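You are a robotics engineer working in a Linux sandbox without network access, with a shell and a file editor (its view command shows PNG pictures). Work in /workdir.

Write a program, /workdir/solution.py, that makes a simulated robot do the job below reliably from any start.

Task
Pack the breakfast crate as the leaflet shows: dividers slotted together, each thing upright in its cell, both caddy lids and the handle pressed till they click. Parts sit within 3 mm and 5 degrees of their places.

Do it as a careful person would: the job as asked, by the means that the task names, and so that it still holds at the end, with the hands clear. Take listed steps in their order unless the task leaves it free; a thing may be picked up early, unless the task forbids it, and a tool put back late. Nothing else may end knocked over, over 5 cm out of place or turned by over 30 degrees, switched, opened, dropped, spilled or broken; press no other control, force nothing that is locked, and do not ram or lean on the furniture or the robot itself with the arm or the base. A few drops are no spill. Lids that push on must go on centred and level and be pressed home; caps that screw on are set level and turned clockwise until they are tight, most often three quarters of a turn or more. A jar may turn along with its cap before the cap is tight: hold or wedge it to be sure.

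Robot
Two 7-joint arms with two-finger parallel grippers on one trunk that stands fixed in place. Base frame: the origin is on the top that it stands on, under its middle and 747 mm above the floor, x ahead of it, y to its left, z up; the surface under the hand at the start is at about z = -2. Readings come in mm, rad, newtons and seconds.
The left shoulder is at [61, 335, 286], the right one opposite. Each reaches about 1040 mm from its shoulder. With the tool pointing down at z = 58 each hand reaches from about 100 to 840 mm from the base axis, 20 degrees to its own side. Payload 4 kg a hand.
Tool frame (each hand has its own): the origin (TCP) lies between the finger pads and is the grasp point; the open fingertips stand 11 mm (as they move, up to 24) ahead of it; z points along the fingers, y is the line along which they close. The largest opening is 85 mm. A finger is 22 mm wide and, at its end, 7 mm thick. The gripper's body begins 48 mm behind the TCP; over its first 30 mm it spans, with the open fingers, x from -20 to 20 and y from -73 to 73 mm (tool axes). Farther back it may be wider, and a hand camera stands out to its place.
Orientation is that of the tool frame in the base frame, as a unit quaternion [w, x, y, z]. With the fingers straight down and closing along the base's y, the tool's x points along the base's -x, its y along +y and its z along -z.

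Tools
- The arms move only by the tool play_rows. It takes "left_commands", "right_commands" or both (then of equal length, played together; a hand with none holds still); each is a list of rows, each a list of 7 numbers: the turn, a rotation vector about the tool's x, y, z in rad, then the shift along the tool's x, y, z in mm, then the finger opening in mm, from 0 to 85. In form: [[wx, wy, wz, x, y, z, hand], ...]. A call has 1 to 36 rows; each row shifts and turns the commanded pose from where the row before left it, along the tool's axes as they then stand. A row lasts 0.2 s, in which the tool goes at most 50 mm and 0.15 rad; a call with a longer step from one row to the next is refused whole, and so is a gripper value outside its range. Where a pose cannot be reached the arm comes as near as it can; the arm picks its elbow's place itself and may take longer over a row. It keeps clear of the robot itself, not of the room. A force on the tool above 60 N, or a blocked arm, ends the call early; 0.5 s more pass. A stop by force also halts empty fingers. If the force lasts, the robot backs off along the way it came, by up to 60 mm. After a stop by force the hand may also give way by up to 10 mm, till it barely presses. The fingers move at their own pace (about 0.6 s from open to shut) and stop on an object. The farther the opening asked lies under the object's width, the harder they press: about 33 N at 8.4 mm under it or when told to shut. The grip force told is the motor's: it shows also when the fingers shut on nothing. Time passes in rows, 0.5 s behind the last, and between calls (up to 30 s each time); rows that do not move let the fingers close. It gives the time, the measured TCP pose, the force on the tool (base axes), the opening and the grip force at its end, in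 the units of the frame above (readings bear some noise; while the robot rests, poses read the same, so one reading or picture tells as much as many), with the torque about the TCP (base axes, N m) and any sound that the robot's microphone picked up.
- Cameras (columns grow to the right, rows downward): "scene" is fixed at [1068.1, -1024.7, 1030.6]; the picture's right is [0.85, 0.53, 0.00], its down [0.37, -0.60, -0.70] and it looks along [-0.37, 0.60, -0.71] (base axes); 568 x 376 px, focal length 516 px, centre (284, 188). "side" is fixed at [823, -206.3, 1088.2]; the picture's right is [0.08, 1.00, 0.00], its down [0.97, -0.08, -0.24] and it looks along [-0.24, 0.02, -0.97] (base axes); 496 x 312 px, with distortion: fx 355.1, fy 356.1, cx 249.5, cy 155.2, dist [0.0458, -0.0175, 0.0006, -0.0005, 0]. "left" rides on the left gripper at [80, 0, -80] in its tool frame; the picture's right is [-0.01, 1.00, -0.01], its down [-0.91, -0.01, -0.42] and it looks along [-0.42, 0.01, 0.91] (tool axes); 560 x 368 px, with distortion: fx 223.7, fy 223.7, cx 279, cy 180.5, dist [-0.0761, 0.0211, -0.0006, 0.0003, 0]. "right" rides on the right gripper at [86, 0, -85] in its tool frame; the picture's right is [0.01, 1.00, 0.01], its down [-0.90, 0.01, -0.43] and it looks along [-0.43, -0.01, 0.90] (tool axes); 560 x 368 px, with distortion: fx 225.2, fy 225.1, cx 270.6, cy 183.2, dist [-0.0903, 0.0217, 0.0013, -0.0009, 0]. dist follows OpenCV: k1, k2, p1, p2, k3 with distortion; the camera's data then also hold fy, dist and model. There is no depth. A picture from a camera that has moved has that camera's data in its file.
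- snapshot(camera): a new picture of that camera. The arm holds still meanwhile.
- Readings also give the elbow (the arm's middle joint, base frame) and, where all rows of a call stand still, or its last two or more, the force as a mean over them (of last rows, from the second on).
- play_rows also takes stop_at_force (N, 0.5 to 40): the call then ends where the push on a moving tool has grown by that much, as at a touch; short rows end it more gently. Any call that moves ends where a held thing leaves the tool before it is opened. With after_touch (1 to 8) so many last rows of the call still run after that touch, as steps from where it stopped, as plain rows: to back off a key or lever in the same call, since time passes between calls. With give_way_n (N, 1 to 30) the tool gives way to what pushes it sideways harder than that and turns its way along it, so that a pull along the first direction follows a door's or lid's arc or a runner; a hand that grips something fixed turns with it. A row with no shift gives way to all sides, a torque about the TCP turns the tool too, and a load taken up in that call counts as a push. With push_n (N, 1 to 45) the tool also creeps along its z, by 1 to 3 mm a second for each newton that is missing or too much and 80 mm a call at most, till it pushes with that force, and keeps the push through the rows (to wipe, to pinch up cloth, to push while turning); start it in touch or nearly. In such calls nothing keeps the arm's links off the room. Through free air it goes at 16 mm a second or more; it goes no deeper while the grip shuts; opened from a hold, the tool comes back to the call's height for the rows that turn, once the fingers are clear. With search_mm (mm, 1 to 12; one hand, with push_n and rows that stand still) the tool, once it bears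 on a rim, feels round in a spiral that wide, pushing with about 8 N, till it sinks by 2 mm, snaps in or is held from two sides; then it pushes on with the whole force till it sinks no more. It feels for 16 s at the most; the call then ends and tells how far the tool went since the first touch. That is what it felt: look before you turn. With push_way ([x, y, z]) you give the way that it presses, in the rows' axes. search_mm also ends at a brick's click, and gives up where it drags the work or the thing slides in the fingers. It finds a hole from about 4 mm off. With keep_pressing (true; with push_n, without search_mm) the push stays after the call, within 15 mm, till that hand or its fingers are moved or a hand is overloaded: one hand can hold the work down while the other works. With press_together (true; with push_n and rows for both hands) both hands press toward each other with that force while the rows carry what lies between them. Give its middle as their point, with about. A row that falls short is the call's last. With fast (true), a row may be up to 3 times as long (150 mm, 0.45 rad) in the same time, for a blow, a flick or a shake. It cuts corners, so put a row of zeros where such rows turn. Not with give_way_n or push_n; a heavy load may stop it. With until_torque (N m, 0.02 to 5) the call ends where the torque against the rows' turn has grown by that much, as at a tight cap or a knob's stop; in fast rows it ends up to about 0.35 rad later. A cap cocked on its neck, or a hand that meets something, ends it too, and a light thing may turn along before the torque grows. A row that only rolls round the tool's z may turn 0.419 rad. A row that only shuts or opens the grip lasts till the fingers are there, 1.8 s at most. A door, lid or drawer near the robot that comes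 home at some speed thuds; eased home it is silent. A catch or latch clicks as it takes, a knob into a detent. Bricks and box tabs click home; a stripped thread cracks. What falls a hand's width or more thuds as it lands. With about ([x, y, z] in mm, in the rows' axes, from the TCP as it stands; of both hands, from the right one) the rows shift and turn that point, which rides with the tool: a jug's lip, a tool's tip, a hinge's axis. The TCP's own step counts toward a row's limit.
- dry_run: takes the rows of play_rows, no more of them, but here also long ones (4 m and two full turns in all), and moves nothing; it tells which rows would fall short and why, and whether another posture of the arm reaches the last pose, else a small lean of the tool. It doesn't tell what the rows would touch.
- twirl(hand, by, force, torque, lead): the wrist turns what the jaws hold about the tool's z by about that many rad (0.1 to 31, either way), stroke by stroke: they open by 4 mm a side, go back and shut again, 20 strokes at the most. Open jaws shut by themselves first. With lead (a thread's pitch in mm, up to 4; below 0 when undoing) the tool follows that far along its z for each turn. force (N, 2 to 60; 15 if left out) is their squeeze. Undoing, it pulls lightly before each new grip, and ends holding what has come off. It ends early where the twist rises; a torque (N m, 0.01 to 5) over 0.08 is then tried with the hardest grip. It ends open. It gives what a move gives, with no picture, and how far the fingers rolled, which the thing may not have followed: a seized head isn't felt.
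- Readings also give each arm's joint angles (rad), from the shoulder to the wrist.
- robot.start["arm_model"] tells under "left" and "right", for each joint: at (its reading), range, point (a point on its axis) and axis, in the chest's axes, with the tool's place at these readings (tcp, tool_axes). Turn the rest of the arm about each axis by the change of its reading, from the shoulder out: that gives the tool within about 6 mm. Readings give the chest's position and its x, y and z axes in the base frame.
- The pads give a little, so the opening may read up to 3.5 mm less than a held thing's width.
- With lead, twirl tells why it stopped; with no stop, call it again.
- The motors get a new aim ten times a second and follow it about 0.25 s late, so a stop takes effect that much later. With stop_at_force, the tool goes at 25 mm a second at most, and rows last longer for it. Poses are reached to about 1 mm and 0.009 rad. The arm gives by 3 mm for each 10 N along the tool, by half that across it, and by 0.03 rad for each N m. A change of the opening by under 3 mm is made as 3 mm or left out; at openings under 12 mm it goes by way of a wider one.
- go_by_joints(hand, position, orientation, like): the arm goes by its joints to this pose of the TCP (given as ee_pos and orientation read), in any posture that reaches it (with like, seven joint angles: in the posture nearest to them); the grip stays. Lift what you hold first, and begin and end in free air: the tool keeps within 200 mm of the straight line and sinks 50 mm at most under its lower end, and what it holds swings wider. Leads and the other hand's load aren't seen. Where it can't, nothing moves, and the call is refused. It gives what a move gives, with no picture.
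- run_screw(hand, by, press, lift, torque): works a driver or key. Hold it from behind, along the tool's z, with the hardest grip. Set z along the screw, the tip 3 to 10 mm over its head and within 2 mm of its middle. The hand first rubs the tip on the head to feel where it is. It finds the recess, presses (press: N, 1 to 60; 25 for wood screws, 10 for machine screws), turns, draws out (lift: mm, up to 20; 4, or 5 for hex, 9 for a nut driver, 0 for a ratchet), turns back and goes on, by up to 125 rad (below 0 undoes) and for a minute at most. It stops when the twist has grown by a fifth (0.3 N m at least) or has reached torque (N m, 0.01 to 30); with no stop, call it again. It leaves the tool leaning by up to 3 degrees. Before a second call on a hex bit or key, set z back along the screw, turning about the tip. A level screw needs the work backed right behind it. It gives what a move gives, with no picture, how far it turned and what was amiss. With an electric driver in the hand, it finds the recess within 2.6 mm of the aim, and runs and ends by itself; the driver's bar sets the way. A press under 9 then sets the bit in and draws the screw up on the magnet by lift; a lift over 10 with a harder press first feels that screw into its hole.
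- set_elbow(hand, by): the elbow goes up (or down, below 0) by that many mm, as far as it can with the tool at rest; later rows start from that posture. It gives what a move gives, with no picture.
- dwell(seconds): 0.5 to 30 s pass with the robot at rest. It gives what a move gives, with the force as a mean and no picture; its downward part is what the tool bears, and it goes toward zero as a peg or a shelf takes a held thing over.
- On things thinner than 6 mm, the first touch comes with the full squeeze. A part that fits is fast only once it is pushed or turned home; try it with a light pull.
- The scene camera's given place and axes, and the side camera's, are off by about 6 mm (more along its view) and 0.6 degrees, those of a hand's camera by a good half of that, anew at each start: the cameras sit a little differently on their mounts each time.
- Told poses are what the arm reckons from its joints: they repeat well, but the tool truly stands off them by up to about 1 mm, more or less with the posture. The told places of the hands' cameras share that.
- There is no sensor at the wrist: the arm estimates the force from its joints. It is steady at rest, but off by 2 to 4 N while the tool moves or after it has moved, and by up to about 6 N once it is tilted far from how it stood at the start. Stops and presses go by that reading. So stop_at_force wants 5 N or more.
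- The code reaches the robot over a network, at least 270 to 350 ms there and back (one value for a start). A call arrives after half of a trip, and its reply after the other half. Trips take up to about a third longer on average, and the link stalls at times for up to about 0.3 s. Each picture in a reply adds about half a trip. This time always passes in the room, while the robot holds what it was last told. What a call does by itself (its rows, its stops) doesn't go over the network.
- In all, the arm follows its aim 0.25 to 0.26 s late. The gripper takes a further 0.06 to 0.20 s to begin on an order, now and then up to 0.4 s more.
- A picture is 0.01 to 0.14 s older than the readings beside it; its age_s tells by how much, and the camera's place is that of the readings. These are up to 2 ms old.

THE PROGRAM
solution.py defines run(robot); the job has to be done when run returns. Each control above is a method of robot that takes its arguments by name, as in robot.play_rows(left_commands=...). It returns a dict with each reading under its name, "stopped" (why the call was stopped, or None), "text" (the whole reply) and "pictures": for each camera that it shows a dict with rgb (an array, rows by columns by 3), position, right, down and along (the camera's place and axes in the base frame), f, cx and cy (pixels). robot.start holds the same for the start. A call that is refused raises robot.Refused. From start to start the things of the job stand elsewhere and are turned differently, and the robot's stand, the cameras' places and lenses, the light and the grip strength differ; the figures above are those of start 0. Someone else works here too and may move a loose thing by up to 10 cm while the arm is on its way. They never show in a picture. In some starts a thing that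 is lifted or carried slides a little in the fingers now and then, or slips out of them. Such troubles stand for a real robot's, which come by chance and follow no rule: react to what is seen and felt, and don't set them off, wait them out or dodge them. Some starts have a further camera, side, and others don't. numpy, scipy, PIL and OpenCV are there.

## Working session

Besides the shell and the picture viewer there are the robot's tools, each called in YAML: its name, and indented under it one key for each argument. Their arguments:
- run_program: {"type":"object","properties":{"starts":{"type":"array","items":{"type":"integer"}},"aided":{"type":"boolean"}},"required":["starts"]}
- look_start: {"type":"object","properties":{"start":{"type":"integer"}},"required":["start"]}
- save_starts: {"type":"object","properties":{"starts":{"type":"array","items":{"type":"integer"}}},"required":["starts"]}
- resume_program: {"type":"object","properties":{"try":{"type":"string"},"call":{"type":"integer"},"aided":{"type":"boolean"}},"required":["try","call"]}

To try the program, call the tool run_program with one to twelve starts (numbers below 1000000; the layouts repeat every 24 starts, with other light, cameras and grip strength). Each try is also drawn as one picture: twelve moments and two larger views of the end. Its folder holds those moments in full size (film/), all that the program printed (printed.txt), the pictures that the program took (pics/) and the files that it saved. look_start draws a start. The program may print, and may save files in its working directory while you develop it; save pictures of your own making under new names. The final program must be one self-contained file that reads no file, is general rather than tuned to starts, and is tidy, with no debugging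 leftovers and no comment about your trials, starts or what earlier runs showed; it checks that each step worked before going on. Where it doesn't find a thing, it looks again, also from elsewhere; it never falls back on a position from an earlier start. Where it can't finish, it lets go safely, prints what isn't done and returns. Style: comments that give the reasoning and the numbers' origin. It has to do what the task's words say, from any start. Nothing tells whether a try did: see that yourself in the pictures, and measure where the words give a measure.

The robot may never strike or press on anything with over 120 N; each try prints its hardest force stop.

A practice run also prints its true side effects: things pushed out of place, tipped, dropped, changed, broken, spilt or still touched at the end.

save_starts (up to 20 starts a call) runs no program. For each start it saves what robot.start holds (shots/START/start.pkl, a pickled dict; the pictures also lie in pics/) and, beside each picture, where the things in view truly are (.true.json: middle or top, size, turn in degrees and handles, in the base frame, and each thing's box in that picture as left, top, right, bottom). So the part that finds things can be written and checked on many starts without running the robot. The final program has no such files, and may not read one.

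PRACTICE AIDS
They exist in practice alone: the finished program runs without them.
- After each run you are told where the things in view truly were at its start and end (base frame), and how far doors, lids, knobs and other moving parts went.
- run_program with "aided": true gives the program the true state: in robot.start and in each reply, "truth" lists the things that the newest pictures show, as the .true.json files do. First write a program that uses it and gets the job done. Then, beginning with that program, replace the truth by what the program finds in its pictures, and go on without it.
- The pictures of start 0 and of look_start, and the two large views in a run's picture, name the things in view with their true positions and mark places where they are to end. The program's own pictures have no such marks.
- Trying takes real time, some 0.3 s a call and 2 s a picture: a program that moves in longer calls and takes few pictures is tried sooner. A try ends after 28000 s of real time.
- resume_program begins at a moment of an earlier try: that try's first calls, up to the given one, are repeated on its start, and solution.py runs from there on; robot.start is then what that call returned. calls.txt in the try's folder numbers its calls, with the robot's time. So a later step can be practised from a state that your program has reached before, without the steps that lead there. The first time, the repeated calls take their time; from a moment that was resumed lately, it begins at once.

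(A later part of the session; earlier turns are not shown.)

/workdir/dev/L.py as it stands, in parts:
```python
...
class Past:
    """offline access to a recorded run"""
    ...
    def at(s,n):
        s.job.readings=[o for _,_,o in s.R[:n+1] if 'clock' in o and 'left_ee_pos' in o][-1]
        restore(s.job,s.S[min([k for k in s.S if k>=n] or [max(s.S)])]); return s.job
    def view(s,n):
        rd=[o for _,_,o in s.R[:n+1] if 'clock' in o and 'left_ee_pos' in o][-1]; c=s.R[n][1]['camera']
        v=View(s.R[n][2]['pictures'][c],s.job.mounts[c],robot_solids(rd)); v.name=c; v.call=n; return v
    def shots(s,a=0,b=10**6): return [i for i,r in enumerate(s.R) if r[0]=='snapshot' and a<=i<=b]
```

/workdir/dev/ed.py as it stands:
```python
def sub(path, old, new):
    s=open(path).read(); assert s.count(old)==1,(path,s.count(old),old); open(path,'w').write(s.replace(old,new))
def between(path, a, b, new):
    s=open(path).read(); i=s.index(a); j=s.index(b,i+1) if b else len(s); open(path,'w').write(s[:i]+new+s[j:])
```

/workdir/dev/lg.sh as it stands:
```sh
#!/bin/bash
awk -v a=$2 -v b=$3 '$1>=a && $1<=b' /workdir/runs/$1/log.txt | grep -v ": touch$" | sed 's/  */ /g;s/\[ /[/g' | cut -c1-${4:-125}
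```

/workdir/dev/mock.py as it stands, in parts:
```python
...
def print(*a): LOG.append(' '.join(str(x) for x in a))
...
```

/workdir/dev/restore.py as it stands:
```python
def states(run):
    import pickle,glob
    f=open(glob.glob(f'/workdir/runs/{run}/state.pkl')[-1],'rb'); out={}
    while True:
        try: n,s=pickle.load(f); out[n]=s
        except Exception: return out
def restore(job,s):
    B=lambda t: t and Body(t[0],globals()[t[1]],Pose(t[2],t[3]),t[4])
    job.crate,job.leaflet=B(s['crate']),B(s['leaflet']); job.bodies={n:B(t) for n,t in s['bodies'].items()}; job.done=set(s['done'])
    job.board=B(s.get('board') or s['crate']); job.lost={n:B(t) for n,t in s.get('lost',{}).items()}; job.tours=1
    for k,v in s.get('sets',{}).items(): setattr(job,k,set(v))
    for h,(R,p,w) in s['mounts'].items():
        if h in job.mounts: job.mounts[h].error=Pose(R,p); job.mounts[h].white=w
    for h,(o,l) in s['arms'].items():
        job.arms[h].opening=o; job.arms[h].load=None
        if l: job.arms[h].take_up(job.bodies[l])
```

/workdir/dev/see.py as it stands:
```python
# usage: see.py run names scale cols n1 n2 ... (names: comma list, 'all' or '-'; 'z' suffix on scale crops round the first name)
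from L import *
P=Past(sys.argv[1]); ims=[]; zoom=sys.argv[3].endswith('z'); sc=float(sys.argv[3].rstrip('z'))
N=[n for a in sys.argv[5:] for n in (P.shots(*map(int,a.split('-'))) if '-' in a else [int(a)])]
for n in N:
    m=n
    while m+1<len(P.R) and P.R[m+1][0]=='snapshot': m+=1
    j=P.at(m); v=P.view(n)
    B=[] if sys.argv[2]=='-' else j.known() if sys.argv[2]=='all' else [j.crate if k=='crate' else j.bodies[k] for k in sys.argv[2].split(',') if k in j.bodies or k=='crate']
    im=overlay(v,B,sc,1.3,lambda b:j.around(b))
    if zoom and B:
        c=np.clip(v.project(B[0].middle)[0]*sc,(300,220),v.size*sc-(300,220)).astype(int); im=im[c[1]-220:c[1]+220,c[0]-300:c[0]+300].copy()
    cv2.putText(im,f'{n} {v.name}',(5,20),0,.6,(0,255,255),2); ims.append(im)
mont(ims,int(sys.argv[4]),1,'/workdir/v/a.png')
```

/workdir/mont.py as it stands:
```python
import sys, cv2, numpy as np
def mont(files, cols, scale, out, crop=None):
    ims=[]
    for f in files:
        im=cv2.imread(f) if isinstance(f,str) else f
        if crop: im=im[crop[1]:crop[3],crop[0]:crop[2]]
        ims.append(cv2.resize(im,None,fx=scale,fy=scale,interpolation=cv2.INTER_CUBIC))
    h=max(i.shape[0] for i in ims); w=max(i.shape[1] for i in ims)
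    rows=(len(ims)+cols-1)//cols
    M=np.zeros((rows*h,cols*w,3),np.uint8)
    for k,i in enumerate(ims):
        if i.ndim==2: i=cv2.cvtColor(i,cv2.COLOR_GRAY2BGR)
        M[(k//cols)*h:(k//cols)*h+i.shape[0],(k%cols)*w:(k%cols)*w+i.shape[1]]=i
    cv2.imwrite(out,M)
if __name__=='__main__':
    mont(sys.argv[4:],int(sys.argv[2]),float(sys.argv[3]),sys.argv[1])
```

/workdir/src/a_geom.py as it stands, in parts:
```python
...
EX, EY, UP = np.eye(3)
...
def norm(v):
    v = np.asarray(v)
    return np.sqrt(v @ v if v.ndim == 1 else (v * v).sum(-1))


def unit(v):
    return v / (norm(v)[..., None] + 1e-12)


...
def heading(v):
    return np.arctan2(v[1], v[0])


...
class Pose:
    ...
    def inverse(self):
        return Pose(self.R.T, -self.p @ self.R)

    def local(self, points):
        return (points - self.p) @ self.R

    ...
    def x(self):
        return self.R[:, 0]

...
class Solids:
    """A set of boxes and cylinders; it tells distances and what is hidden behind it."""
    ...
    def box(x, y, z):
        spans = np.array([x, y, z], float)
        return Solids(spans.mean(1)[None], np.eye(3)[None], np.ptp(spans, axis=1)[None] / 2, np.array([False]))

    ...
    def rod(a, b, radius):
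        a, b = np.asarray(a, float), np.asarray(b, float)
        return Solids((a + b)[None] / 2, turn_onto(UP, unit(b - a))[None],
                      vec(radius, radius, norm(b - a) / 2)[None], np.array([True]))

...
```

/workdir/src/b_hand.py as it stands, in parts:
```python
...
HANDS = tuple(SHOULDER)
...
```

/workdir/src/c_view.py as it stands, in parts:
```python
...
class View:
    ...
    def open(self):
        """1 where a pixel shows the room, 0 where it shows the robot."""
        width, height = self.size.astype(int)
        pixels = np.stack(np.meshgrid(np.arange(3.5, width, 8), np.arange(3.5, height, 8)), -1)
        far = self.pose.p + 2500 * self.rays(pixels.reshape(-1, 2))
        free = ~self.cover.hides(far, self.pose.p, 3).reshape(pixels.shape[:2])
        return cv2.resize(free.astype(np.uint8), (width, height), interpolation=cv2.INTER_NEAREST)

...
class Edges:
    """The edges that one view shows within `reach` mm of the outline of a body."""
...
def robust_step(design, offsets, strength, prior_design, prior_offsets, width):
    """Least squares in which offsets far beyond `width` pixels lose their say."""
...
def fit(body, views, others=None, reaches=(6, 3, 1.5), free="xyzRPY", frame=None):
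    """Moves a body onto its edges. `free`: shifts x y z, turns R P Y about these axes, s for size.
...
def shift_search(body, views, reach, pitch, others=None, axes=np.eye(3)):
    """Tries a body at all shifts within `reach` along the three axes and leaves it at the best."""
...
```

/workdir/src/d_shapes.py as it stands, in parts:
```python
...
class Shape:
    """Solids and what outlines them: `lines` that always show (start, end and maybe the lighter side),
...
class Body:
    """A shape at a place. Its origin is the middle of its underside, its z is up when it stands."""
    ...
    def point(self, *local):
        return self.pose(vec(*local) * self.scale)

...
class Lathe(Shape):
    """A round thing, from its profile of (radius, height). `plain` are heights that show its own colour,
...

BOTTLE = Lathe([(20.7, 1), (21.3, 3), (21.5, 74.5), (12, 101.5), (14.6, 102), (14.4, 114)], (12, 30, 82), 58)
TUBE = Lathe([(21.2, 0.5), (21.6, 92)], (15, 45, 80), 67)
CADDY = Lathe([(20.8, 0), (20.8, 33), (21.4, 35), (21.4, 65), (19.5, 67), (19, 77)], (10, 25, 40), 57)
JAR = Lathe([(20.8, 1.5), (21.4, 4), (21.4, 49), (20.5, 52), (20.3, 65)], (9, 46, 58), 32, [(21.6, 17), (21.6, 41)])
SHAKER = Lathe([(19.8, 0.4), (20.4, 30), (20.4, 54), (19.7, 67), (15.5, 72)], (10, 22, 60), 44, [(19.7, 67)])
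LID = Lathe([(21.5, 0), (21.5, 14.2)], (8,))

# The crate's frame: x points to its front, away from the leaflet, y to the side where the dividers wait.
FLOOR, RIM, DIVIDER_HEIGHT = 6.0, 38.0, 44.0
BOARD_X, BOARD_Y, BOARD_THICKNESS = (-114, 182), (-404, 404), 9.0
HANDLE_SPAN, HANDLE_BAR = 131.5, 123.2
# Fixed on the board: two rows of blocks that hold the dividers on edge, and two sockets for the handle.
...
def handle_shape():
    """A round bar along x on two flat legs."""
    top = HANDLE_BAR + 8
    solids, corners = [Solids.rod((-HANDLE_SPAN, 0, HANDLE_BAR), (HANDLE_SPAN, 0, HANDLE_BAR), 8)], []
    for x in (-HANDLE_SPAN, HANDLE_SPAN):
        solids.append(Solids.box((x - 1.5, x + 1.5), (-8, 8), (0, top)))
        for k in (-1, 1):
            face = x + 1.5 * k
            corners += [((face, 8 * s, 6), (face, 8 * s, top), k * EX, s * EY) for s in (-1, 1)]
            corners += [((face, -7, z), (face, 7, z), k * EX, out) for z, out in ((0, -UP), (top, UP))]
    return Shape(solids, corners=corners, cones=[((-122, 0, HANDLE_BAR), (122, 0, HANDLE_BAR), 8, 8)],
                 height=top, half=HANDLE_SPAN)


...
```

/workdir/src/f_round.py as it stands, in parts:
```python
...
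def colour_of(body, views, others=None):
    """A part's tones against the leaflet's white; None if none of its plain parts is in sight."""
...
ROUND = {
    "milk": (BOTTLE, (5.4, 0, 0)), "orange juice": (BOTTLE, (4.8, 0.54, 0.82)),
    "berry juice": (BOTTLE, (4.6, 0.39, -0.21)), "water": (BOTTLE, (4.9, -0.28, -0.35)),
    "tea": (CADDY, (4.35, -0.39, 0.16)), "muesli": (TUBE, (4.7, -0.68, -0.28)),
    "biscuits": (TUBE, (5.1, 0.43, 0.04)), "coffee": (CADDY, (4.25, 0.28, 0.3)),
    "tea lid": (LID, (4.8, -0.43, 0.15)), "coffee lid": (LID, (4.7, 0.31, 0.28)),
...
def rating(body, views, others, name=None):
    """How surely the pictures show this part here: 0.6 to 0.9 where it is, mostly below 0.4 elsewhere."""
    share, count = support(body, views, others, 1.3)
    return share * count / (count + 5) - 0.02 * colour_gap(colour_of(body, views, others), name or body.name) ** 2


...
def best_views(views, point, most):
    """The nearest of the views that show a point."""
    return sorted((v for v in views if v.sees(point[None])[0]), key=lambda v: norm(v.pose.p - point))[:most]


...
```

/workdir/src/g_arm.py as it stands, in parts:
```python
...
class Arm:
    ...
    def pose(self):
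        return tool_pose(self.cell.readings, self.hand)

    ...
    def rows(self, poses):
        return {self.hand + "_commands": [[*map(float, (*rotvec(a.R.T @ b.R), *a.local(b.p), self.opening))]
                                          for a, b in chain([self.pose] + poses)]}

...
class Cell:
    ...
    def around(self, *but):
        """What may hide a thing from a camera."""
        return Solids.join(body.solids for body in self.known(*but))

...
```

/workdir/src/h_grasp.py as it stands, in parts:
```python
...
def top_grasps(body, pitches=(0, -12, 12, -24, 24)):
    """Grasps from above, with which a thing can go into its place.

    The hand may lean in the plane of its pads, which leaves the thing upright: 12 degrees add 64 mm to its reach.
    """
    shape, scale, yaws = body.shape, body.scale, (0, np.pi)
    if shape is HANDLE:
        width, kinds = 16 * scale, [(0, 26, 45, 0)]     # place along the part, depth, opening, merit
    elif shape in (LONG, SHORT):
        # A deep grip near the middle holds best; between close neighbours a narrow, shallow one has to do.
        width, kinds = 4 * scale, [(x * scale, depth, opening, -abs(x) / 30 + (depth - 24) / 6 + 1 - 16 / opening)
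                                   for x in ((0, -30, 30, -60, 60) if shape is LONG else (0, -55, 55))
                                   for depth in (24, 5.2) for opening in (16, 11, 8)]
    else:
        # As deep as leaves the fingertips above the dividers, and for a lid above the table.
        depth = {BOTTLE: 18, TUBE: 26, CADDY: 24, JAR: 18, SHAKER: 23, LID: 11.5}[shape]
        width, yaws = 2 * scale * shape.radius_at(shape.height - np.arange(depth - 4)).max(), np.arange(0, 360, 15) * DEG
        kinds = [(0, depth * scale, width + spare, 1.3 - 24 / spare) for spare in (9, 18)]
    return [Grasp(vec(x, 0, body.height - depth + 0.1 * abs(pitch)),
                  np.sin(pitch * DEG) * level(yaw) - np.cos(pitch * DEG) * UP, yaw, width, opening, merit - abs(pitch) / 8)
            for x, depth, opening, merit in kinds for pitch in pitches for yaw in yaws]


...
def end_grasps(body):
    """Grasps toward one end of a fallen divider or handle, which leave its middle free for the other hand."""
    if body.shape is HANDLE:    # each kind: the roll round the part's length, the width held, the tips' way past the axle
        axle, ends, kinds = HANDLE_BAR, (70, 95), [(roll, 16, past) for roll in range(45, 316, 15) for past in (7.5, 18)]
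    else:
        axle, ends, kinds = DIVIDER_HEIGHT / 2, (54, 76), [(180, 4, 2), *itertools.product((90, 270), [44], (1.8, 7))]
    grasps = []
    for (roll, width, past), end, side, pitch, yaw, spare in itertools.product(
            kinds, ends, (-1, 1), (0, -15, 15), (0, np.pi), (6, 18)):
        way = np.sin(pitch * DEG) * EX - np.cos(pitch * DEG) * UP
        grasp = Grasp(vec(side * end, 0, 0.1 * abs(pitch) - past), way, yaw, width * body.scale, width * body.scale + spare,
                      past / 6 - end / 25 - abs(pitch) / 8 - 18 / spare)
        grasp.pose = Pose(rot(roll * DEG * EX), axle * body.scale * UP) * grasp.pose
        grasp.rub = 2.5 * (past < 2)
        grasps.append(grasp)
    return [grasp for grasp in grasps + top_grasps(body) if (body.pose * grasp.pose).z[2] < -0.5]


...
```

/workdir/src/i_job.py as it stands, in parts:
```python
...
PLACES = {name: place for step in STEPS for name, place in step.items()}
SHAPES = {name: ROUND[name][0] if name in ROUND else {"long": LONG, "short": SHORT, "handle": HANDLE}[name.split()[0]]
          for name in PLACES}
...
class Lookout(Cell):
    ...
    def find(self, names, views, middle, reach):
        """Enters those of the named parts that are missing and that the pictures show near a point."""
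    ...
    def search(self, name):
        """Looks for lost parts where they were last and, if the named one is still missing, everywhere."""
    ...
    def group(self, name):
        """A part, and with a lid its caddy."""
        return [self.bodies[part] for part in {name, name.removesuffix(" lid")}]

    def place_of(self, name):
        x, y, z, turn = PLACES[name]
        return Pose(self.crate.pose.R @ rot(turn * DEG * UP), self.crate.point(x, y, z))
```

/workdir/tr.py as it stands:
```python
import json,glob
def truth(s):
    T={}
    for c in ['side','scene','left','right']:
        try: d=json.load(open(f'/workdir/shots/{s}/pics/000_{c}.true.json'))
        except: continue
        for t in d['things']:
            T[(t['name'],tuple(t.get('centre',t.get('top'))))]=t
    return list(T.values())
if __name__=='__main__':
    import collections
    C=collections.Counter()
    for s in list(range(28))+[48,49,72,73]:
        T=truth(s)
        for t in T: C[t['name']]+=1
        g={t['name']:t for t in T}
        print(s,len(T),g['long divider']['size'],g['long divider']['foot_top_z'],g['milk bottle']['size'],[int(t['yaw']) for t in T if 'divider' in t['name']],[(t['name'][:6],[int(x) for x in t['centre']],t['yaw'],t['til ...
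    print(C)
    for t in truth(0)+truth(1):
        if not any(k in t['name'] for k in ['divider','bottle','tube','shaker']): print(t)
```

```bash
cd /workdir/dev; cat > t56.py <<'E'
from L import *
import re
D=[]
for run in sorted(os.path.basename(p) for g in ('017*','018*') for p in glob.glob('/workdir/runs/'+g)):
    m=re.search(r'^(\d+) handle \d',open(f'/workdir/runs/{run}/log.txt').read(),re.M)
    if not m: continue
    P=Past(run); n=int(m[1]); N=[n]
    L=open(f'/workdir/runs/{run}/log.txt').read()
    n=[int(k) for k in re.findall(r'^(\d+)\s+packed milk',L,re.M) if int(k)<=n][-1]
    N=P.shots(0,n)[-6:]; j=P.at(n); V=[P.view(k) for k in N]; o=j.around(j.crate)
    for v in V:
        c=fit(j.crate.at(j.crate.pose),[v],o,(3,2,1.5,1),'xyY'); v.told=j.crate.pose*c.pose.inverse()*v.told
    D.append((run,V,j)); P.R=None
for S in 'BOTTLE TUBE CADDY LID JAR SHAKER'.split():
    sh=globals()[S]; rows=[]
    for run,V,j in D:
        for name in ROUND:
            if ROUND[name][0] is not sh: continue
            b=j.bodies[name]; o=j.around(b); b=fit(b.at(b.pose),V,o,(2,1,1),'xy')
            for v in V:
                e=Edges(b,v,o,2)
                if not e.count: continue
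                loc=b.pose.local(e.points)/b.scale; out=unit((e.points-b.pose.p)*(1,1,0))
                rows.append(np.c_[loc[:,2],(e.gain*out).sum(1),e.gain[:,2],e.offset,e.strength])
    R=np.concatenate(rows); R=R[R[:,4]>.6]; print(S,sh.profile.tolist()); s=''
    for z in np.unique(R[:,0].round(1)):
        r=R[R[:,0].round(1)==z]
        if len(r)<25: continue
        ring=any(abs(z-q)<.06 for q in sh.lines[0][:,2])
        if ring: x=robust_step(r[:,1:3],r[:,3],r[:,4],np.eye(2)*.3,np.zeros(2),1); s+=f'\n  ring z{z}: dr {x[0]:.2f} dz {x[1]:.2f} n{len(r)}\n  '
        else: s+=f'{z:.0f}:{np.median(r[:,3]/r[:,1]):.1f} '
    print(' ',s)
E
OMP_NUM_THREADS=1 python t56.py
```

```text
BOTTLE [[20.7, 1.0], [21.3, 3.0], [21.5, 74.5], [12.0, 101.5], [14.6, 102.0], [14.4, 114.0]]
  
  ring z1.0: dr 0.84 dz 2.73 n276
  6:0.4 11:0.3 16:0.3 21:0.3 26:0.3 31:0.3 36:0.5 41:0.5 46:0.4 52:0.4 57:0.4 62:0.2 67:-0.0 72:-0.1 77:-0.2 83:-0.4 88:-0.8 93:-0.9 105:0.2 111:0.3 
  ring z114.0: dr -0.20 dz -0.48 n5360
  
TUBE [[21.2, 0.5], [21.6, 92.0]]
  
  ring z0.5: dr 0.30 dz 1.98 n450
  3:0.2 8:0.2 13:0.2 18:0.2 23:0.2 28:0.2 34:0.2 39:0.3 44:0.4 49:0.4 54:0.4 59:0.4 64:0.3 69:0.1 74:-0.1 79:-0.0 84:0.1 90:0.2 
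  ring z92.0: dr 0.18 dz -1.46 n3912
  
CADDY [[20.8, 0.0], [20.8, 33.0], [21.4, 35.0], [21.4, 65.0], [19.5, 67.0], [19.0, 77.0]]
  
  ring z0.0: dr 0.69 dz 2.21 n490
  2:0.8 7:0.8 12:0.8 16:0.8 21:0.8 26:0.8 31:0.8 38:0.3 42:0.3 48:0.4 52:0.4 58:0.3 62:0.2 
LID [[21.5, 0.0], [21.5, 14.2]]
  
  ring z0.0: dr 0.62 dz 0.81 n1057
  2:0.3 7:0.3 12:0.2 
  ring z14.2: dr 0.19 dz 0.31 n3181
  
JAR [[20.8, 1.5], [21.4, 4.0], [21.4, 49.0], [20.5, 52.0], [20.3, 65.0]]
  
  ring z1.5: dr 0.17 dz -0.07 n259
  6:0.3 12:0.4 16:0.4 
  ring z17.0: dr 0.35 dz 1.67 n849
  22:0.4 26:0.5 32:0.5 36:0.3 
  ring z41.0: dr -0.02 dz 0.18 n1729
  42:0.2 46:0.0 54:0.4 58:0.2 63:0.2 
  ring z65.0: dr 0.11 dz -1.28 n3605
  
SHAKER [[19.8, 0.4], [20.4, 30.0], [20.4, 54.0], [19.7, 67.0], [15.5, 72.0]]
  
  ring z0.4: dr 0.65 dz 2.60 n643
  3:0.5 8:0.5 13:0.4 18:0.3 23:0.3 28:0.3 32:0.3 37:0.3 42:0.2 47:0.2 52:0.1 56:0.1 60:0.2 65:0.2 
  ring z67.0: dr 0.14 dz 0.13 n3601
  70:0.1 
  ring z72.0: dr 0.04 dz 0.39 n3190
  
```

```bash
cd /workdir; cp -r src /tmp/src_before_models; cat > dev/t57.py <<'E'
# replays the survey's finding on recorded pictures and compares with what the run found
from L import *
for run in sorted(os.path.basename(p) for g in sys.argv[1:] for p in glob.glob('/workdir/runs/'+g)):
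    P=Past(run); n=min([k for k,s in P.S.items() if s['leaflet']] or [0])
    if not n: continue
    j=P.at(n); V=[P.view(k) for k in P.shots(0,n)][-18:]; old=j.bodies; j.bodies={}
    views={h:[v for v in V if v.name==h] for h in HANDS}
    j.find(set(PLACES) - set(ROUND), views["left"], j.board.point(20, 300, 0), 260)
    j.find(ROUND, views["right"] + views["left"][:1], j.board.point(-20, -220, 0), 470)
    r={k:rating(b,best_views(V,b.middle,7),j.around(b)) for k,b in j.bodies.items()}
    d={k:min(norm(b.top-o.top) for q,o in old.items() if q.split()[0]==k.split()[0] and o.shape is b.shape) for k,b in j.bodies.items()}
    print(run,len(r),'mean',round(np.mean(list(r.values())),3),[(k,round(float(v),2)) for k,v in sorted(r.items(),key=lambda p:p[1])[:2]],{k:round(float(v),1) for k,v in d.items() if v>2.2},flush=True)
E
cd dev; (OMP_NUM_THREADS=1 python t57.py '017*' > /tmp/a1 & OMP_NUM_THREADS=1 python t57.py '018*' > /tmp/a2; wait); cd ..
PYTHONPATH=dev python - <<'E'
from ed import *
f='src/d_shapes.py'
s=open(f).read()
a=s.index('BOTTLE = Lathe'); b=s.index("\n# The crate's frame")
s=s[:a]+'''BOTTLE = Lathe([(21.6, 1.5), (21.7, 73), (11, 101.5), (14.7, 102), (14.5, 113.5)], (12, 30, 82), 58)
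TUBE = Lathe([(21.5, 1), (21.8, 90.6)], (15, 45, 80), 67)
CADDY = Lathe([(21.6, 1), (21.7, 65), (19.5, 67), (19.2, 76.6)], (10, 25, 40), 57)
JAR = Lathe([(21, 1.5), (21.7, 4), (21.7, 49), (20.8, 52), (20.5, 63.8)], (9, 46, 58), 32, [(21.9, 18.5), (21.9, 41)])
SHAKER = Lathe([(20.4, 1), (20.6, 54), (19.8, 67), (15.5, 72.3)], (10, 22, 60), 44, [(19.8, 67)])
LID = Lathe([(21.8, 0.3), (21.7, 14.4)], (8,))
'''+s[b:]
open(f,'w').write(s)
sub(f,'HANDLE_SPAN, HANDLE_BAR = 131.5, 123.2','HANDLE_SPAN, HANDLE_BAR, BAR_WIDTH = 131.3, 123.2, 17.4')
sub(f,'''    top = HANDLE_BAR + 8
    solids, corners = [Solids.rod((-HANDLE_SPAN, 0, HANDLE_BAR), (HANDLE_SPAN, 0, HANDLE_BAR), 8)], []
    for x in (-HANDLE_SPAN, HANDLE_SPAN):
        solids.append(Solids.box((x - 1.5, x + 1.5), (-8, 8), (0, top)))
        for k in (-1, 1):
            face = x + 1.5 * k
            corners += [((face, 8 * s, 6), (face, 8 * s, top), k * EX, s * EY) for s in (-1, 1)]
            corners += [((face, -7, z), (face, 7, z), k * EX, out) for z, out in ((0, -UP), (top, UP))]
    return Shape(solids, corners=corners, cones=[((-122, 0, HANDLE_BAR), (122, 0, HANDLE_BAR), 8, 8)],
                 height=top, half=HANDLE_SPAN)
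''','''    radius, top = BAR_WIDTH / 2, 133.5
    solids, corners = [Solids.rod((-HANDLE_SPAN, 0, HANDLE_BAR), (HANDLE_SPAN, 0, HANDLE_BAR), radius)], []
    for x in (-HANDLE_SPAN, HANDLE_SPAN):
        solids.append(Solids.box((x - 2, x + 2), (-8.5, 8.5), (0, top)))
        for k in (-1, 1):
            face = x + 2 * k
            corners += [((face, 8.5 * s, 6), (face, 8.5 * s, top), k * EX, s * EY) for s in (-1, 1)]
            corners += [((face, -7, z), (face, 7, z), k * EX, out) for z, out in ((0, -UP), (top, UP))]
    return Shape(solids, corners=corners, cones=[((-122, 0, HANDLE_BAR), (122, 0, HANDLE_BAR), radius, radius)],
                 height=HANDLE_BAR + radius, half=HANDLE_SPAN)
''')
g='src/h_grasp.py'
sub(g,'width, kinds = 16 * scale, [(0, 26, 45, 0)]','width, kinds = BAR_WIDTH * scale, [(0, 26, 45, 0)]')
sub(g,'TUBE: 26, CADDY: 24, JAR: 18','TUBE: 25, CADDY: 24, JAR: 17')
sub(g,'[(roll, 16, past) for','[(roll, BAR_WIDTH, past) for')
E
cd dev; (OMP_NUM_THREADS=1 python t57.py '017*' > /tmp/b1 & OMP_NUM_THREADS=1 python t57.py '018*' > /tmp/b2; wait); paste -d'\n' <(cat /tmp/a1 /tmp/a2) <(cat /tmp/b1 /tmp/b2) | cut -c10-
```

```text
111 20 mean 0.8 [('berry juice', 0.61), ('long divider 2', 0.72)] {}
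111 20 mean 0.802 [('berry juice', 0.59), ('tea', 0.69)] {}
112 20 mean 0.777 [('biscuits', 0.6), ('tea', 0.68)] {}
112 20 mean 0.77 [('biscuits', 0.59), ('tea', 0.67)] {}
113 20 mean 0.775 [('tea', 0.63), ('berry juice', 0.68)] {}
113 20 mean 0.771 [('tea', 0.59), ('pepper', 0.66)] {}
114 20 mean 0.814 [('long divider 2', 0.7), ('short divider 3', 0.78)] {}
114 20 mean 0.81 [('long divider 2', 0.7), ('water', 0.76)] {}
116 20 mean 0.81 [('pepper', 0.73), ('tea', 0.74)] {}
116 20 mean 0.805 [('pepper', 0.7), ('tea', 0.71)] {}
117 20 mean 0.812 [('jam', 0.68), ('pepper', 0.76)] {}
117 20 mean 0.799 [('jam', 0.62), ('long divider 2', 0.72)] {}
118 20 mean 0.818 [('biscuits', 0.61), ('tea', 0.71)] {}
118 20 mean 0.81 [('biscuits', 0.62), ('tea', 0.65)] {}
119 20 mean 0.774 [('orange juice', 0.58), ('coffee', 0.68)] {}
119 20 mean 0.77 [('orange juice', 0.58), ('coffee', 0.62)] {}
115 20 mean 0.807 [('berry juice', 0.68), ('long divider 2', 0.7)] {}
115 20 mean 0.802 [('berry juice', 0.63), ('long divider 2', 0.7)] {}
120 20 mean 0.836 [('berry juice', 0.67), ('honey', 0.76)] {}
120 20 mean 0.828 [('berry juice', 0.64), ('honey', 0.72)] {}
121 19 mean 0.782 [('salt', 0.66), ('berry juice', 0.69)] {}
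121 19 mean 0.781 [('milk', 0.66), ('salt', 0.67)] {}
122 20 mean 0.814 [('berry juice', 0.74), ('salt', 0.74)] {}
122 20 mean 0.81 [('orange juice', 0.7), ('berry juice', 0.72)] {}
123 20 mean 0.817 [('pepper', 0.68), ('long divider 2', 0.7)] {}
123 20 mean 0.816 [('pepper', 0.66), ('long divider 2', 0.71)] {}
124 20 mean 0.841 [('berry juice', 0.73), ('tea', 0.78)] {}
124 20 mean 0.837 [('berry juice', 0.7), ('tea', 0.76)] {}
125 20 mean 0.781 [('tea lid', 0.68), ('pepper', 0.68)] {}
125 20 mean 0.775 [('tea lid', 0.64), ('pepper', 0.65)] {}
126 20 mean 0.81 [('long divider 2', 0.72), ('pepper', 0.73)] {}
126 20 mean 0.807 [('long divider 2', 0.72), ('pepper', 0.73)] {}
```

```bash
cd /workdir; PYTHONPATH=dev python - <<'E'
f='src/d_shapes.py'
s=open(f).read()
a=s.index('BOTTLE = Lathe'); b=s.index("\n# The crate's frame")
s=s[:a]+'''BOTTLE = Lathe([(20.7, 1), (21.4, 3), (21.5, 74), (11.5, 101.5), (14.6, 102), (14.4, 113.7)], (12, 30, 82), 58)
TUBE = Lathe([(21.3, 0.5), (21.6, 91.2)], (15, 45, 80), 67)
CADDY = Lathe([(21, 0), (21, 33), (21.4, 35), (21.4, 65), (19.5, 67), (19, 77)], (10, 25, 40), 57)
JAR = Lathe([(20.8, 1.5), (21.4, 4), (21.4, 49), (20.5, 52), (20.3, 64.3)], (9, 46, 58), 32, [(21.6, 17.5), (21.6, 41)])
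SHAKER = Lathe([(20, 0.4), (20.4, 30), (20.4, 54), (19.7, 67), (15.5, 72)], (10, 22, 60), 44, [(19.7, 67)])
LID = Lathe([(21.6, 0), (21.6, 14.3)], (8,))
'''+s[b:]
open(f,'w').write(s)
E
cd dev; sed -i "s/print(run,len(r),/print(run,set(PLACES)-set(r) or '',round(r.get('handle',0),2),/" t57.py; (OMP_NUM_THREADS=1 python t57.py '017*' > /tmp/b1 & OMP_NUM_THREADS=1 python t57.py '018*' > /tmp/b2; wait); cat /tmp/b1 /tmp/b2 | cut -c10-; ./lg.sh 018_start121 0 700 140 | grep -E "weak|where it was|look .* 0\.[0-4]"; ./lg.sh 018_start121 228 236; ./lg.sh 018_start121 316 321;  ./lg.sh 018_start121 540 545
```

```text
111  0.89 mean 0.809 [('berry juice', 0.6), ('long divider 2', 0.72)] {}
112  0.77 mean 0.78 [('biscuits', 0.62), ('tea', 0.68)] {}
113  0.87 mean 0.781 [('tea', 0.62), ('berry juice', 0.69)] {}
114  0.83 mean 0.82 [('long divider 2', 0.7), ('short divider 3', 0.78)] {}
116  0.89 mean 0.816 [('pepper', 0.72), ('tea', 0.73)] {}
117  0.86 mean 0.813 [('jam', 0.69), ('long divider 2', 0.72)] {}
118  0.87 mean 0.825 [('biscuits', 0.62), ('tea', 0.7)] {}
119  0.9 mean 0.778 [('orange juice', 0.59), ('coffee', 0.67)] {}
115  0.87 mean 0.81 [('berry juice', 0.66), ('long divider 2', 0.7)] {}
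120  0.85 mean 0.84 [('berry juice', 0.68), ('honey', 0.76)] {}
121 {'tea'} 0.82 mean 0.79 [('salt', 0.66), ('berry juice', 0.69)] {}
122  0.86 mean 0.818 [('orange juice', 0.72), ('berry juice', 0.73)] {}
123  0.84 mean 0.822 [('pepper', 0.67), ('long divider 2', 0.71)] {}
124  0.88 mean 0.846 [('berry juice', 0.73), ('pepper', 0.78)] {}
125  0.79 mean 0.787 [('tea lid', 0.66), ('pepper', 0.68)] {}
126  0.85 mean 0.817 [('long divider 2', 0.72), ('pepper', 0.73)] {}
103 look [0.1 0.2 0. ] [0.93 86. ] 0.8
126 look [-0. 0.1 0. ] [0.98 74. ] 0.82
150 look [0.3 0.1 0. ] [0.98 74. ] 0.84
198 look [-0.5 0.1 0. ] [0.87 80. ] 0.74
234 weak biscuits 0.33 [0.94 26. ]
234 orange juice: the biscuits isn't where it was
297 look [0.1 0.3 0. ] [0.84 66. ] 0.75
297 weak biscuits 0.26 [0.95 26. ]
320 look [0.1 -0. 0. ] [0.8 64. ] 0.23
320 weak tea 0.23 [0.83 64. ]
320 tea: the tea isn't where it was
362 look [-0. 0.1 0. ] [0.95 72. ] 0.8
407 look [-0.1 0. 0. ] [0.81 64. ] 0.25
407 weak salt 0.48 [0.69 86. ]
407 weak tea 0.25 [0.85 64. ]
461 weak salt 0.49 [0.92 21. ]
544 look [-0.1 -0.2 0. ] [0.74 88. ] 0.37
544 weak pepper 0.37 [0.77 88. ]
544 pepper: the pepper isn't where it was
586 look [-0.5 0. 0. ] [0.74 88. ] 0.38
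586 weak pepper 0.37 [0.77 88. ]
231 anchor left [-0.2 0.1 0. ] [1.1 1.2 0. ] [0.92 0.87]
231 packed milk [0.9 -0.3 -0. ] 0.0 [[0.93, 66.0], [0.73, 57.0]] 0.77
231 orange juice 394.4
231 pick orange juice right -0.1 room 40.0 47 [0. 0. 118.] [542. -409. 119.] [0. 0. -1.]
234 look [-0. 0.5 0. ] [0.85 66. ] 0.78
234 weak biscuits 0.33 [0.94 26. ]
234 orange juice: the biscuits isn't where it was
234 berry juice 398.1
317 anchor right [0.3 -0. 0. ] [-0.4 -0.3 0. ] [0.95 0.84]
317 packed orange juice [0.2 -0.5 -0. ] 0.0 [[0.77, 66.0], [0.75, 54.0]] 0.69
317 tea 529.3
317 pick tea right -0.1 room 36.4 60 [0. 0. 75.] [643. -435. 66.] [0. 0. -1.]
320 look [0.1 -0. 0. ] [0.8 64. ] 0.23
320 weak tea 0.23 [0.83 64. ]
320 tea: the tea isn't where it was
320 muesli 535.1
541 anchor right [-0.4 -0. 0. ] [-0.7 -0.7 0. ] [0.78 0.76]
541 packed salt [0.2 -0.1 -0. ] 0.0 [[0.86, 88.0], [0.84, 67.0]] 0.67
541 pepper 890.9
541 pick pepper right -1.3 room 40.0 58 [0. 0. 71.] [720. -389. 71.] [0. 0. -1.]
544 look [-0.1 -0.2 0. ] [0.74 88. ] 0.37
544 weak pepper 0.37 [0.77 88. ]
544 pepper: the pepper isn't where it was
544 honey 896.3
```

```bash
cd /workdir/dev; cat > t58.py <<'E'
from L import *
P=Past('018_start121')
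for n,name in ((234,'biscuits'),(320,'tea'),(407,'tea'),(407,'salt'),(544,'pepper')):
    j=P.at(n); v=P.view(n); b=j.bodies.get(name) or j.lost[name]
    print(n,name,colour_of(b,[v],j.around(b)),ROUND[name][1],v.mount.white,v.rgb.mean().round())
j=P.at(320); b=j.bodies.get('tea') or j.lost['tea']
for n in P.shots(0,70):
    v=P.view(n); print(n,v.name,colour_of(b,[v],j.around(b)),v.rgb.mean().round())
E
OMP_NUM_THREADS=1 python t58.py; ./lg.sh 018_start121 0 75 200; OMP_NUM_THREADS=1 python see.py 018_start121 - 0.8 3 320 544 234
```

```text
234 biscuits [3.96 0.4  0.18] (5.1, 0.43, 0.04) [1.27 1.27 1.16] 101.0
320 tea [4.2  0.06 0.37] (4.35, -0.39, 0.16) [1.27 1.27 1.16] 102.0
407 tea [4.21 0.06 0.37] (4.35, -0.39, 0.16) [1.27 1.27 1.16] 104.0
407 salt [4.97 0.09 0.18] (5.35, 0, 0) [1.27 1.27 1.16] 104.0
544 pepper [4.05 0.22 0.35] (4.2, 0, 0) [1.27 1.27 1.16] 106.0
9 left None 85.0
12 left None 88.0
15 left None 99.0
18 left None 88.0
21 left None 90.0
24 left None 84.0
27 left None 92.0
30 left None 82.0
35 right [4.12 0.05 0.39] 93.0
38 right None 104.0
41 right None 95.0
44 right [ 3.89 -0.12  0.3 ] 96.0
47 right [4.16 0.03 0.37] 94.0
50 right None 106.0
53 right [ 3.89 -0.    0.35] 112.0
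56 right None 102.0
59 right None 101.0
62 right [ 3.95 -0.17  0.28] 86.0
65 left None 89.0
62 {'milk': ([-151.0, -357.0], 89)}
62 long divider 1 86.8
62 merit -99 {'handle': -4.2}
62 pick handle left -0.4 room 40.0 45 [0. 0. 128.] [526. 350. 128.] [0. 0. -1.]
65 look [1.7 0.5 -0. ] [0.8 102. ] 0.85
69 grip 16.8 15.8 [-0.1 0.8 0.4] [0.5 -1.4 -0.1]
70 set down handle [29. 425. 118.]
73 down [-0.2 0.2 1. ] [-1.3 -0.8 8.3]
```

View /workdir/v/a.png

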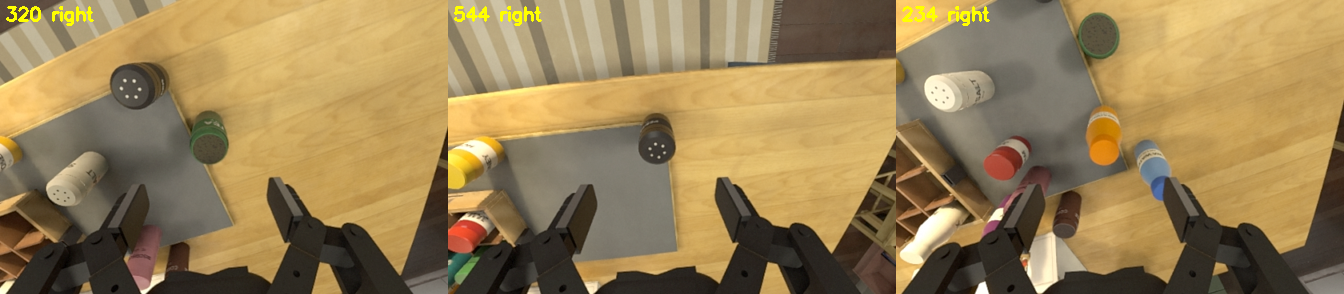

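```bash
cd /workdir/dev; cat > t59.py <<'E'
from L import *
import re
N=['milk','orange juice','berry juice','water','tea lid','muesli','biscuits','coffee lid','jam','salt','pepper']
G=np.array([complex(x,y) for x in (-60,0,60) for y in (-90,-30,30,90)][:11])
CLOSED=Lathe([(21,-68),(21,-35),(21.4,-33),(21.4,-3),(21.6,0),(21.6,14.3)],(8,))
res={}
for l in open('ends.txt'):
    bt,s,*v=re.findall(r'-?\d+',l); v=list(map(int,v)); Q=np.array(v[::2])+1j*np.array(v[1::2])
    if not os.path.exists(f'../runs/{bt}_start{s}/rec.pkl'): continue
    P=Past(f'{bt}_start{s}'); S=P.shots()[-4:]; j=P.at(S[-1]+1)
    a=j.crate.scale*np.exp(1j*heading(j.crate.pose.x)); D=(Q[:5]-Q[:5].mean())/a; GD=np.round(D.real/30)*30+1j*np.round(D.imag/60)*60
    E=(Q[5:]-(Q[:5]-a*GD).mean()-a*G)*abs(a)/a
    for anchor in (0,1):
        V=[P.view(k) for k in S]; o=j.around(j.crate)
        for v in V*anchor:
            c=fit(j.crate.at(j.crate.pose),[v],o,(2,1.5,1),'xyY'); v.told=j.crate.pose*c.pose.inverse()*v.told
        for n,e in zip(N,E):
            for sh in [SHAPES[n]]+[CLOSED]*('lid' in n):
                pl=j.place_of(n); b=Body(n,sh,pl,j.crate.scale); ot=j.around(*j.group(n))
                fit(shift_search(b,V,(7,7,0),1,ot),V,ot,(2,1,1),'xy'); m=complex(*pl.local(b.pose.p)[:2])
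                res.setdefault((n if 'lid' in n else 'other',anchor,sh is CLOSED),[]).append(e-m)
for k,r in sorted(res.items()):
    r=np.array(r); print(k,r.mean().round(2),np.sqrt((abs(r)**2).mean()).round(2),abs(r).max().round(1))
E
OMP_NUM_THREADS=1 python t59.py
```

```text
('coffee lid', 0, False) (-0.76-0.38j) 1.17 1.7
('coffee lid', 0, True) (-0.62-0.23j) 0.97 1.3
('coffee lid', 1, False) (-0.78-0.32j) 1.24 1.7
('coffee lid', 1, True) (-0.55-0.17j) 0.93 1.2
('other', 0, False) (-0.21+0.09j) 0.68 1.6
('other', 1, False) (-0.2+0.08j) 0.68 1.6
('tea lid', 0, False) (0.01+0.03j) 0.48 0.7
('tea lid', 0, True) (0.04+0.19j) 0.52 0.7
('tea lid', 1, False) (0.1-0j) 0.43 0.6
('tea lid', 1, True) (0.11+0.16j) 0.46 0.6
```

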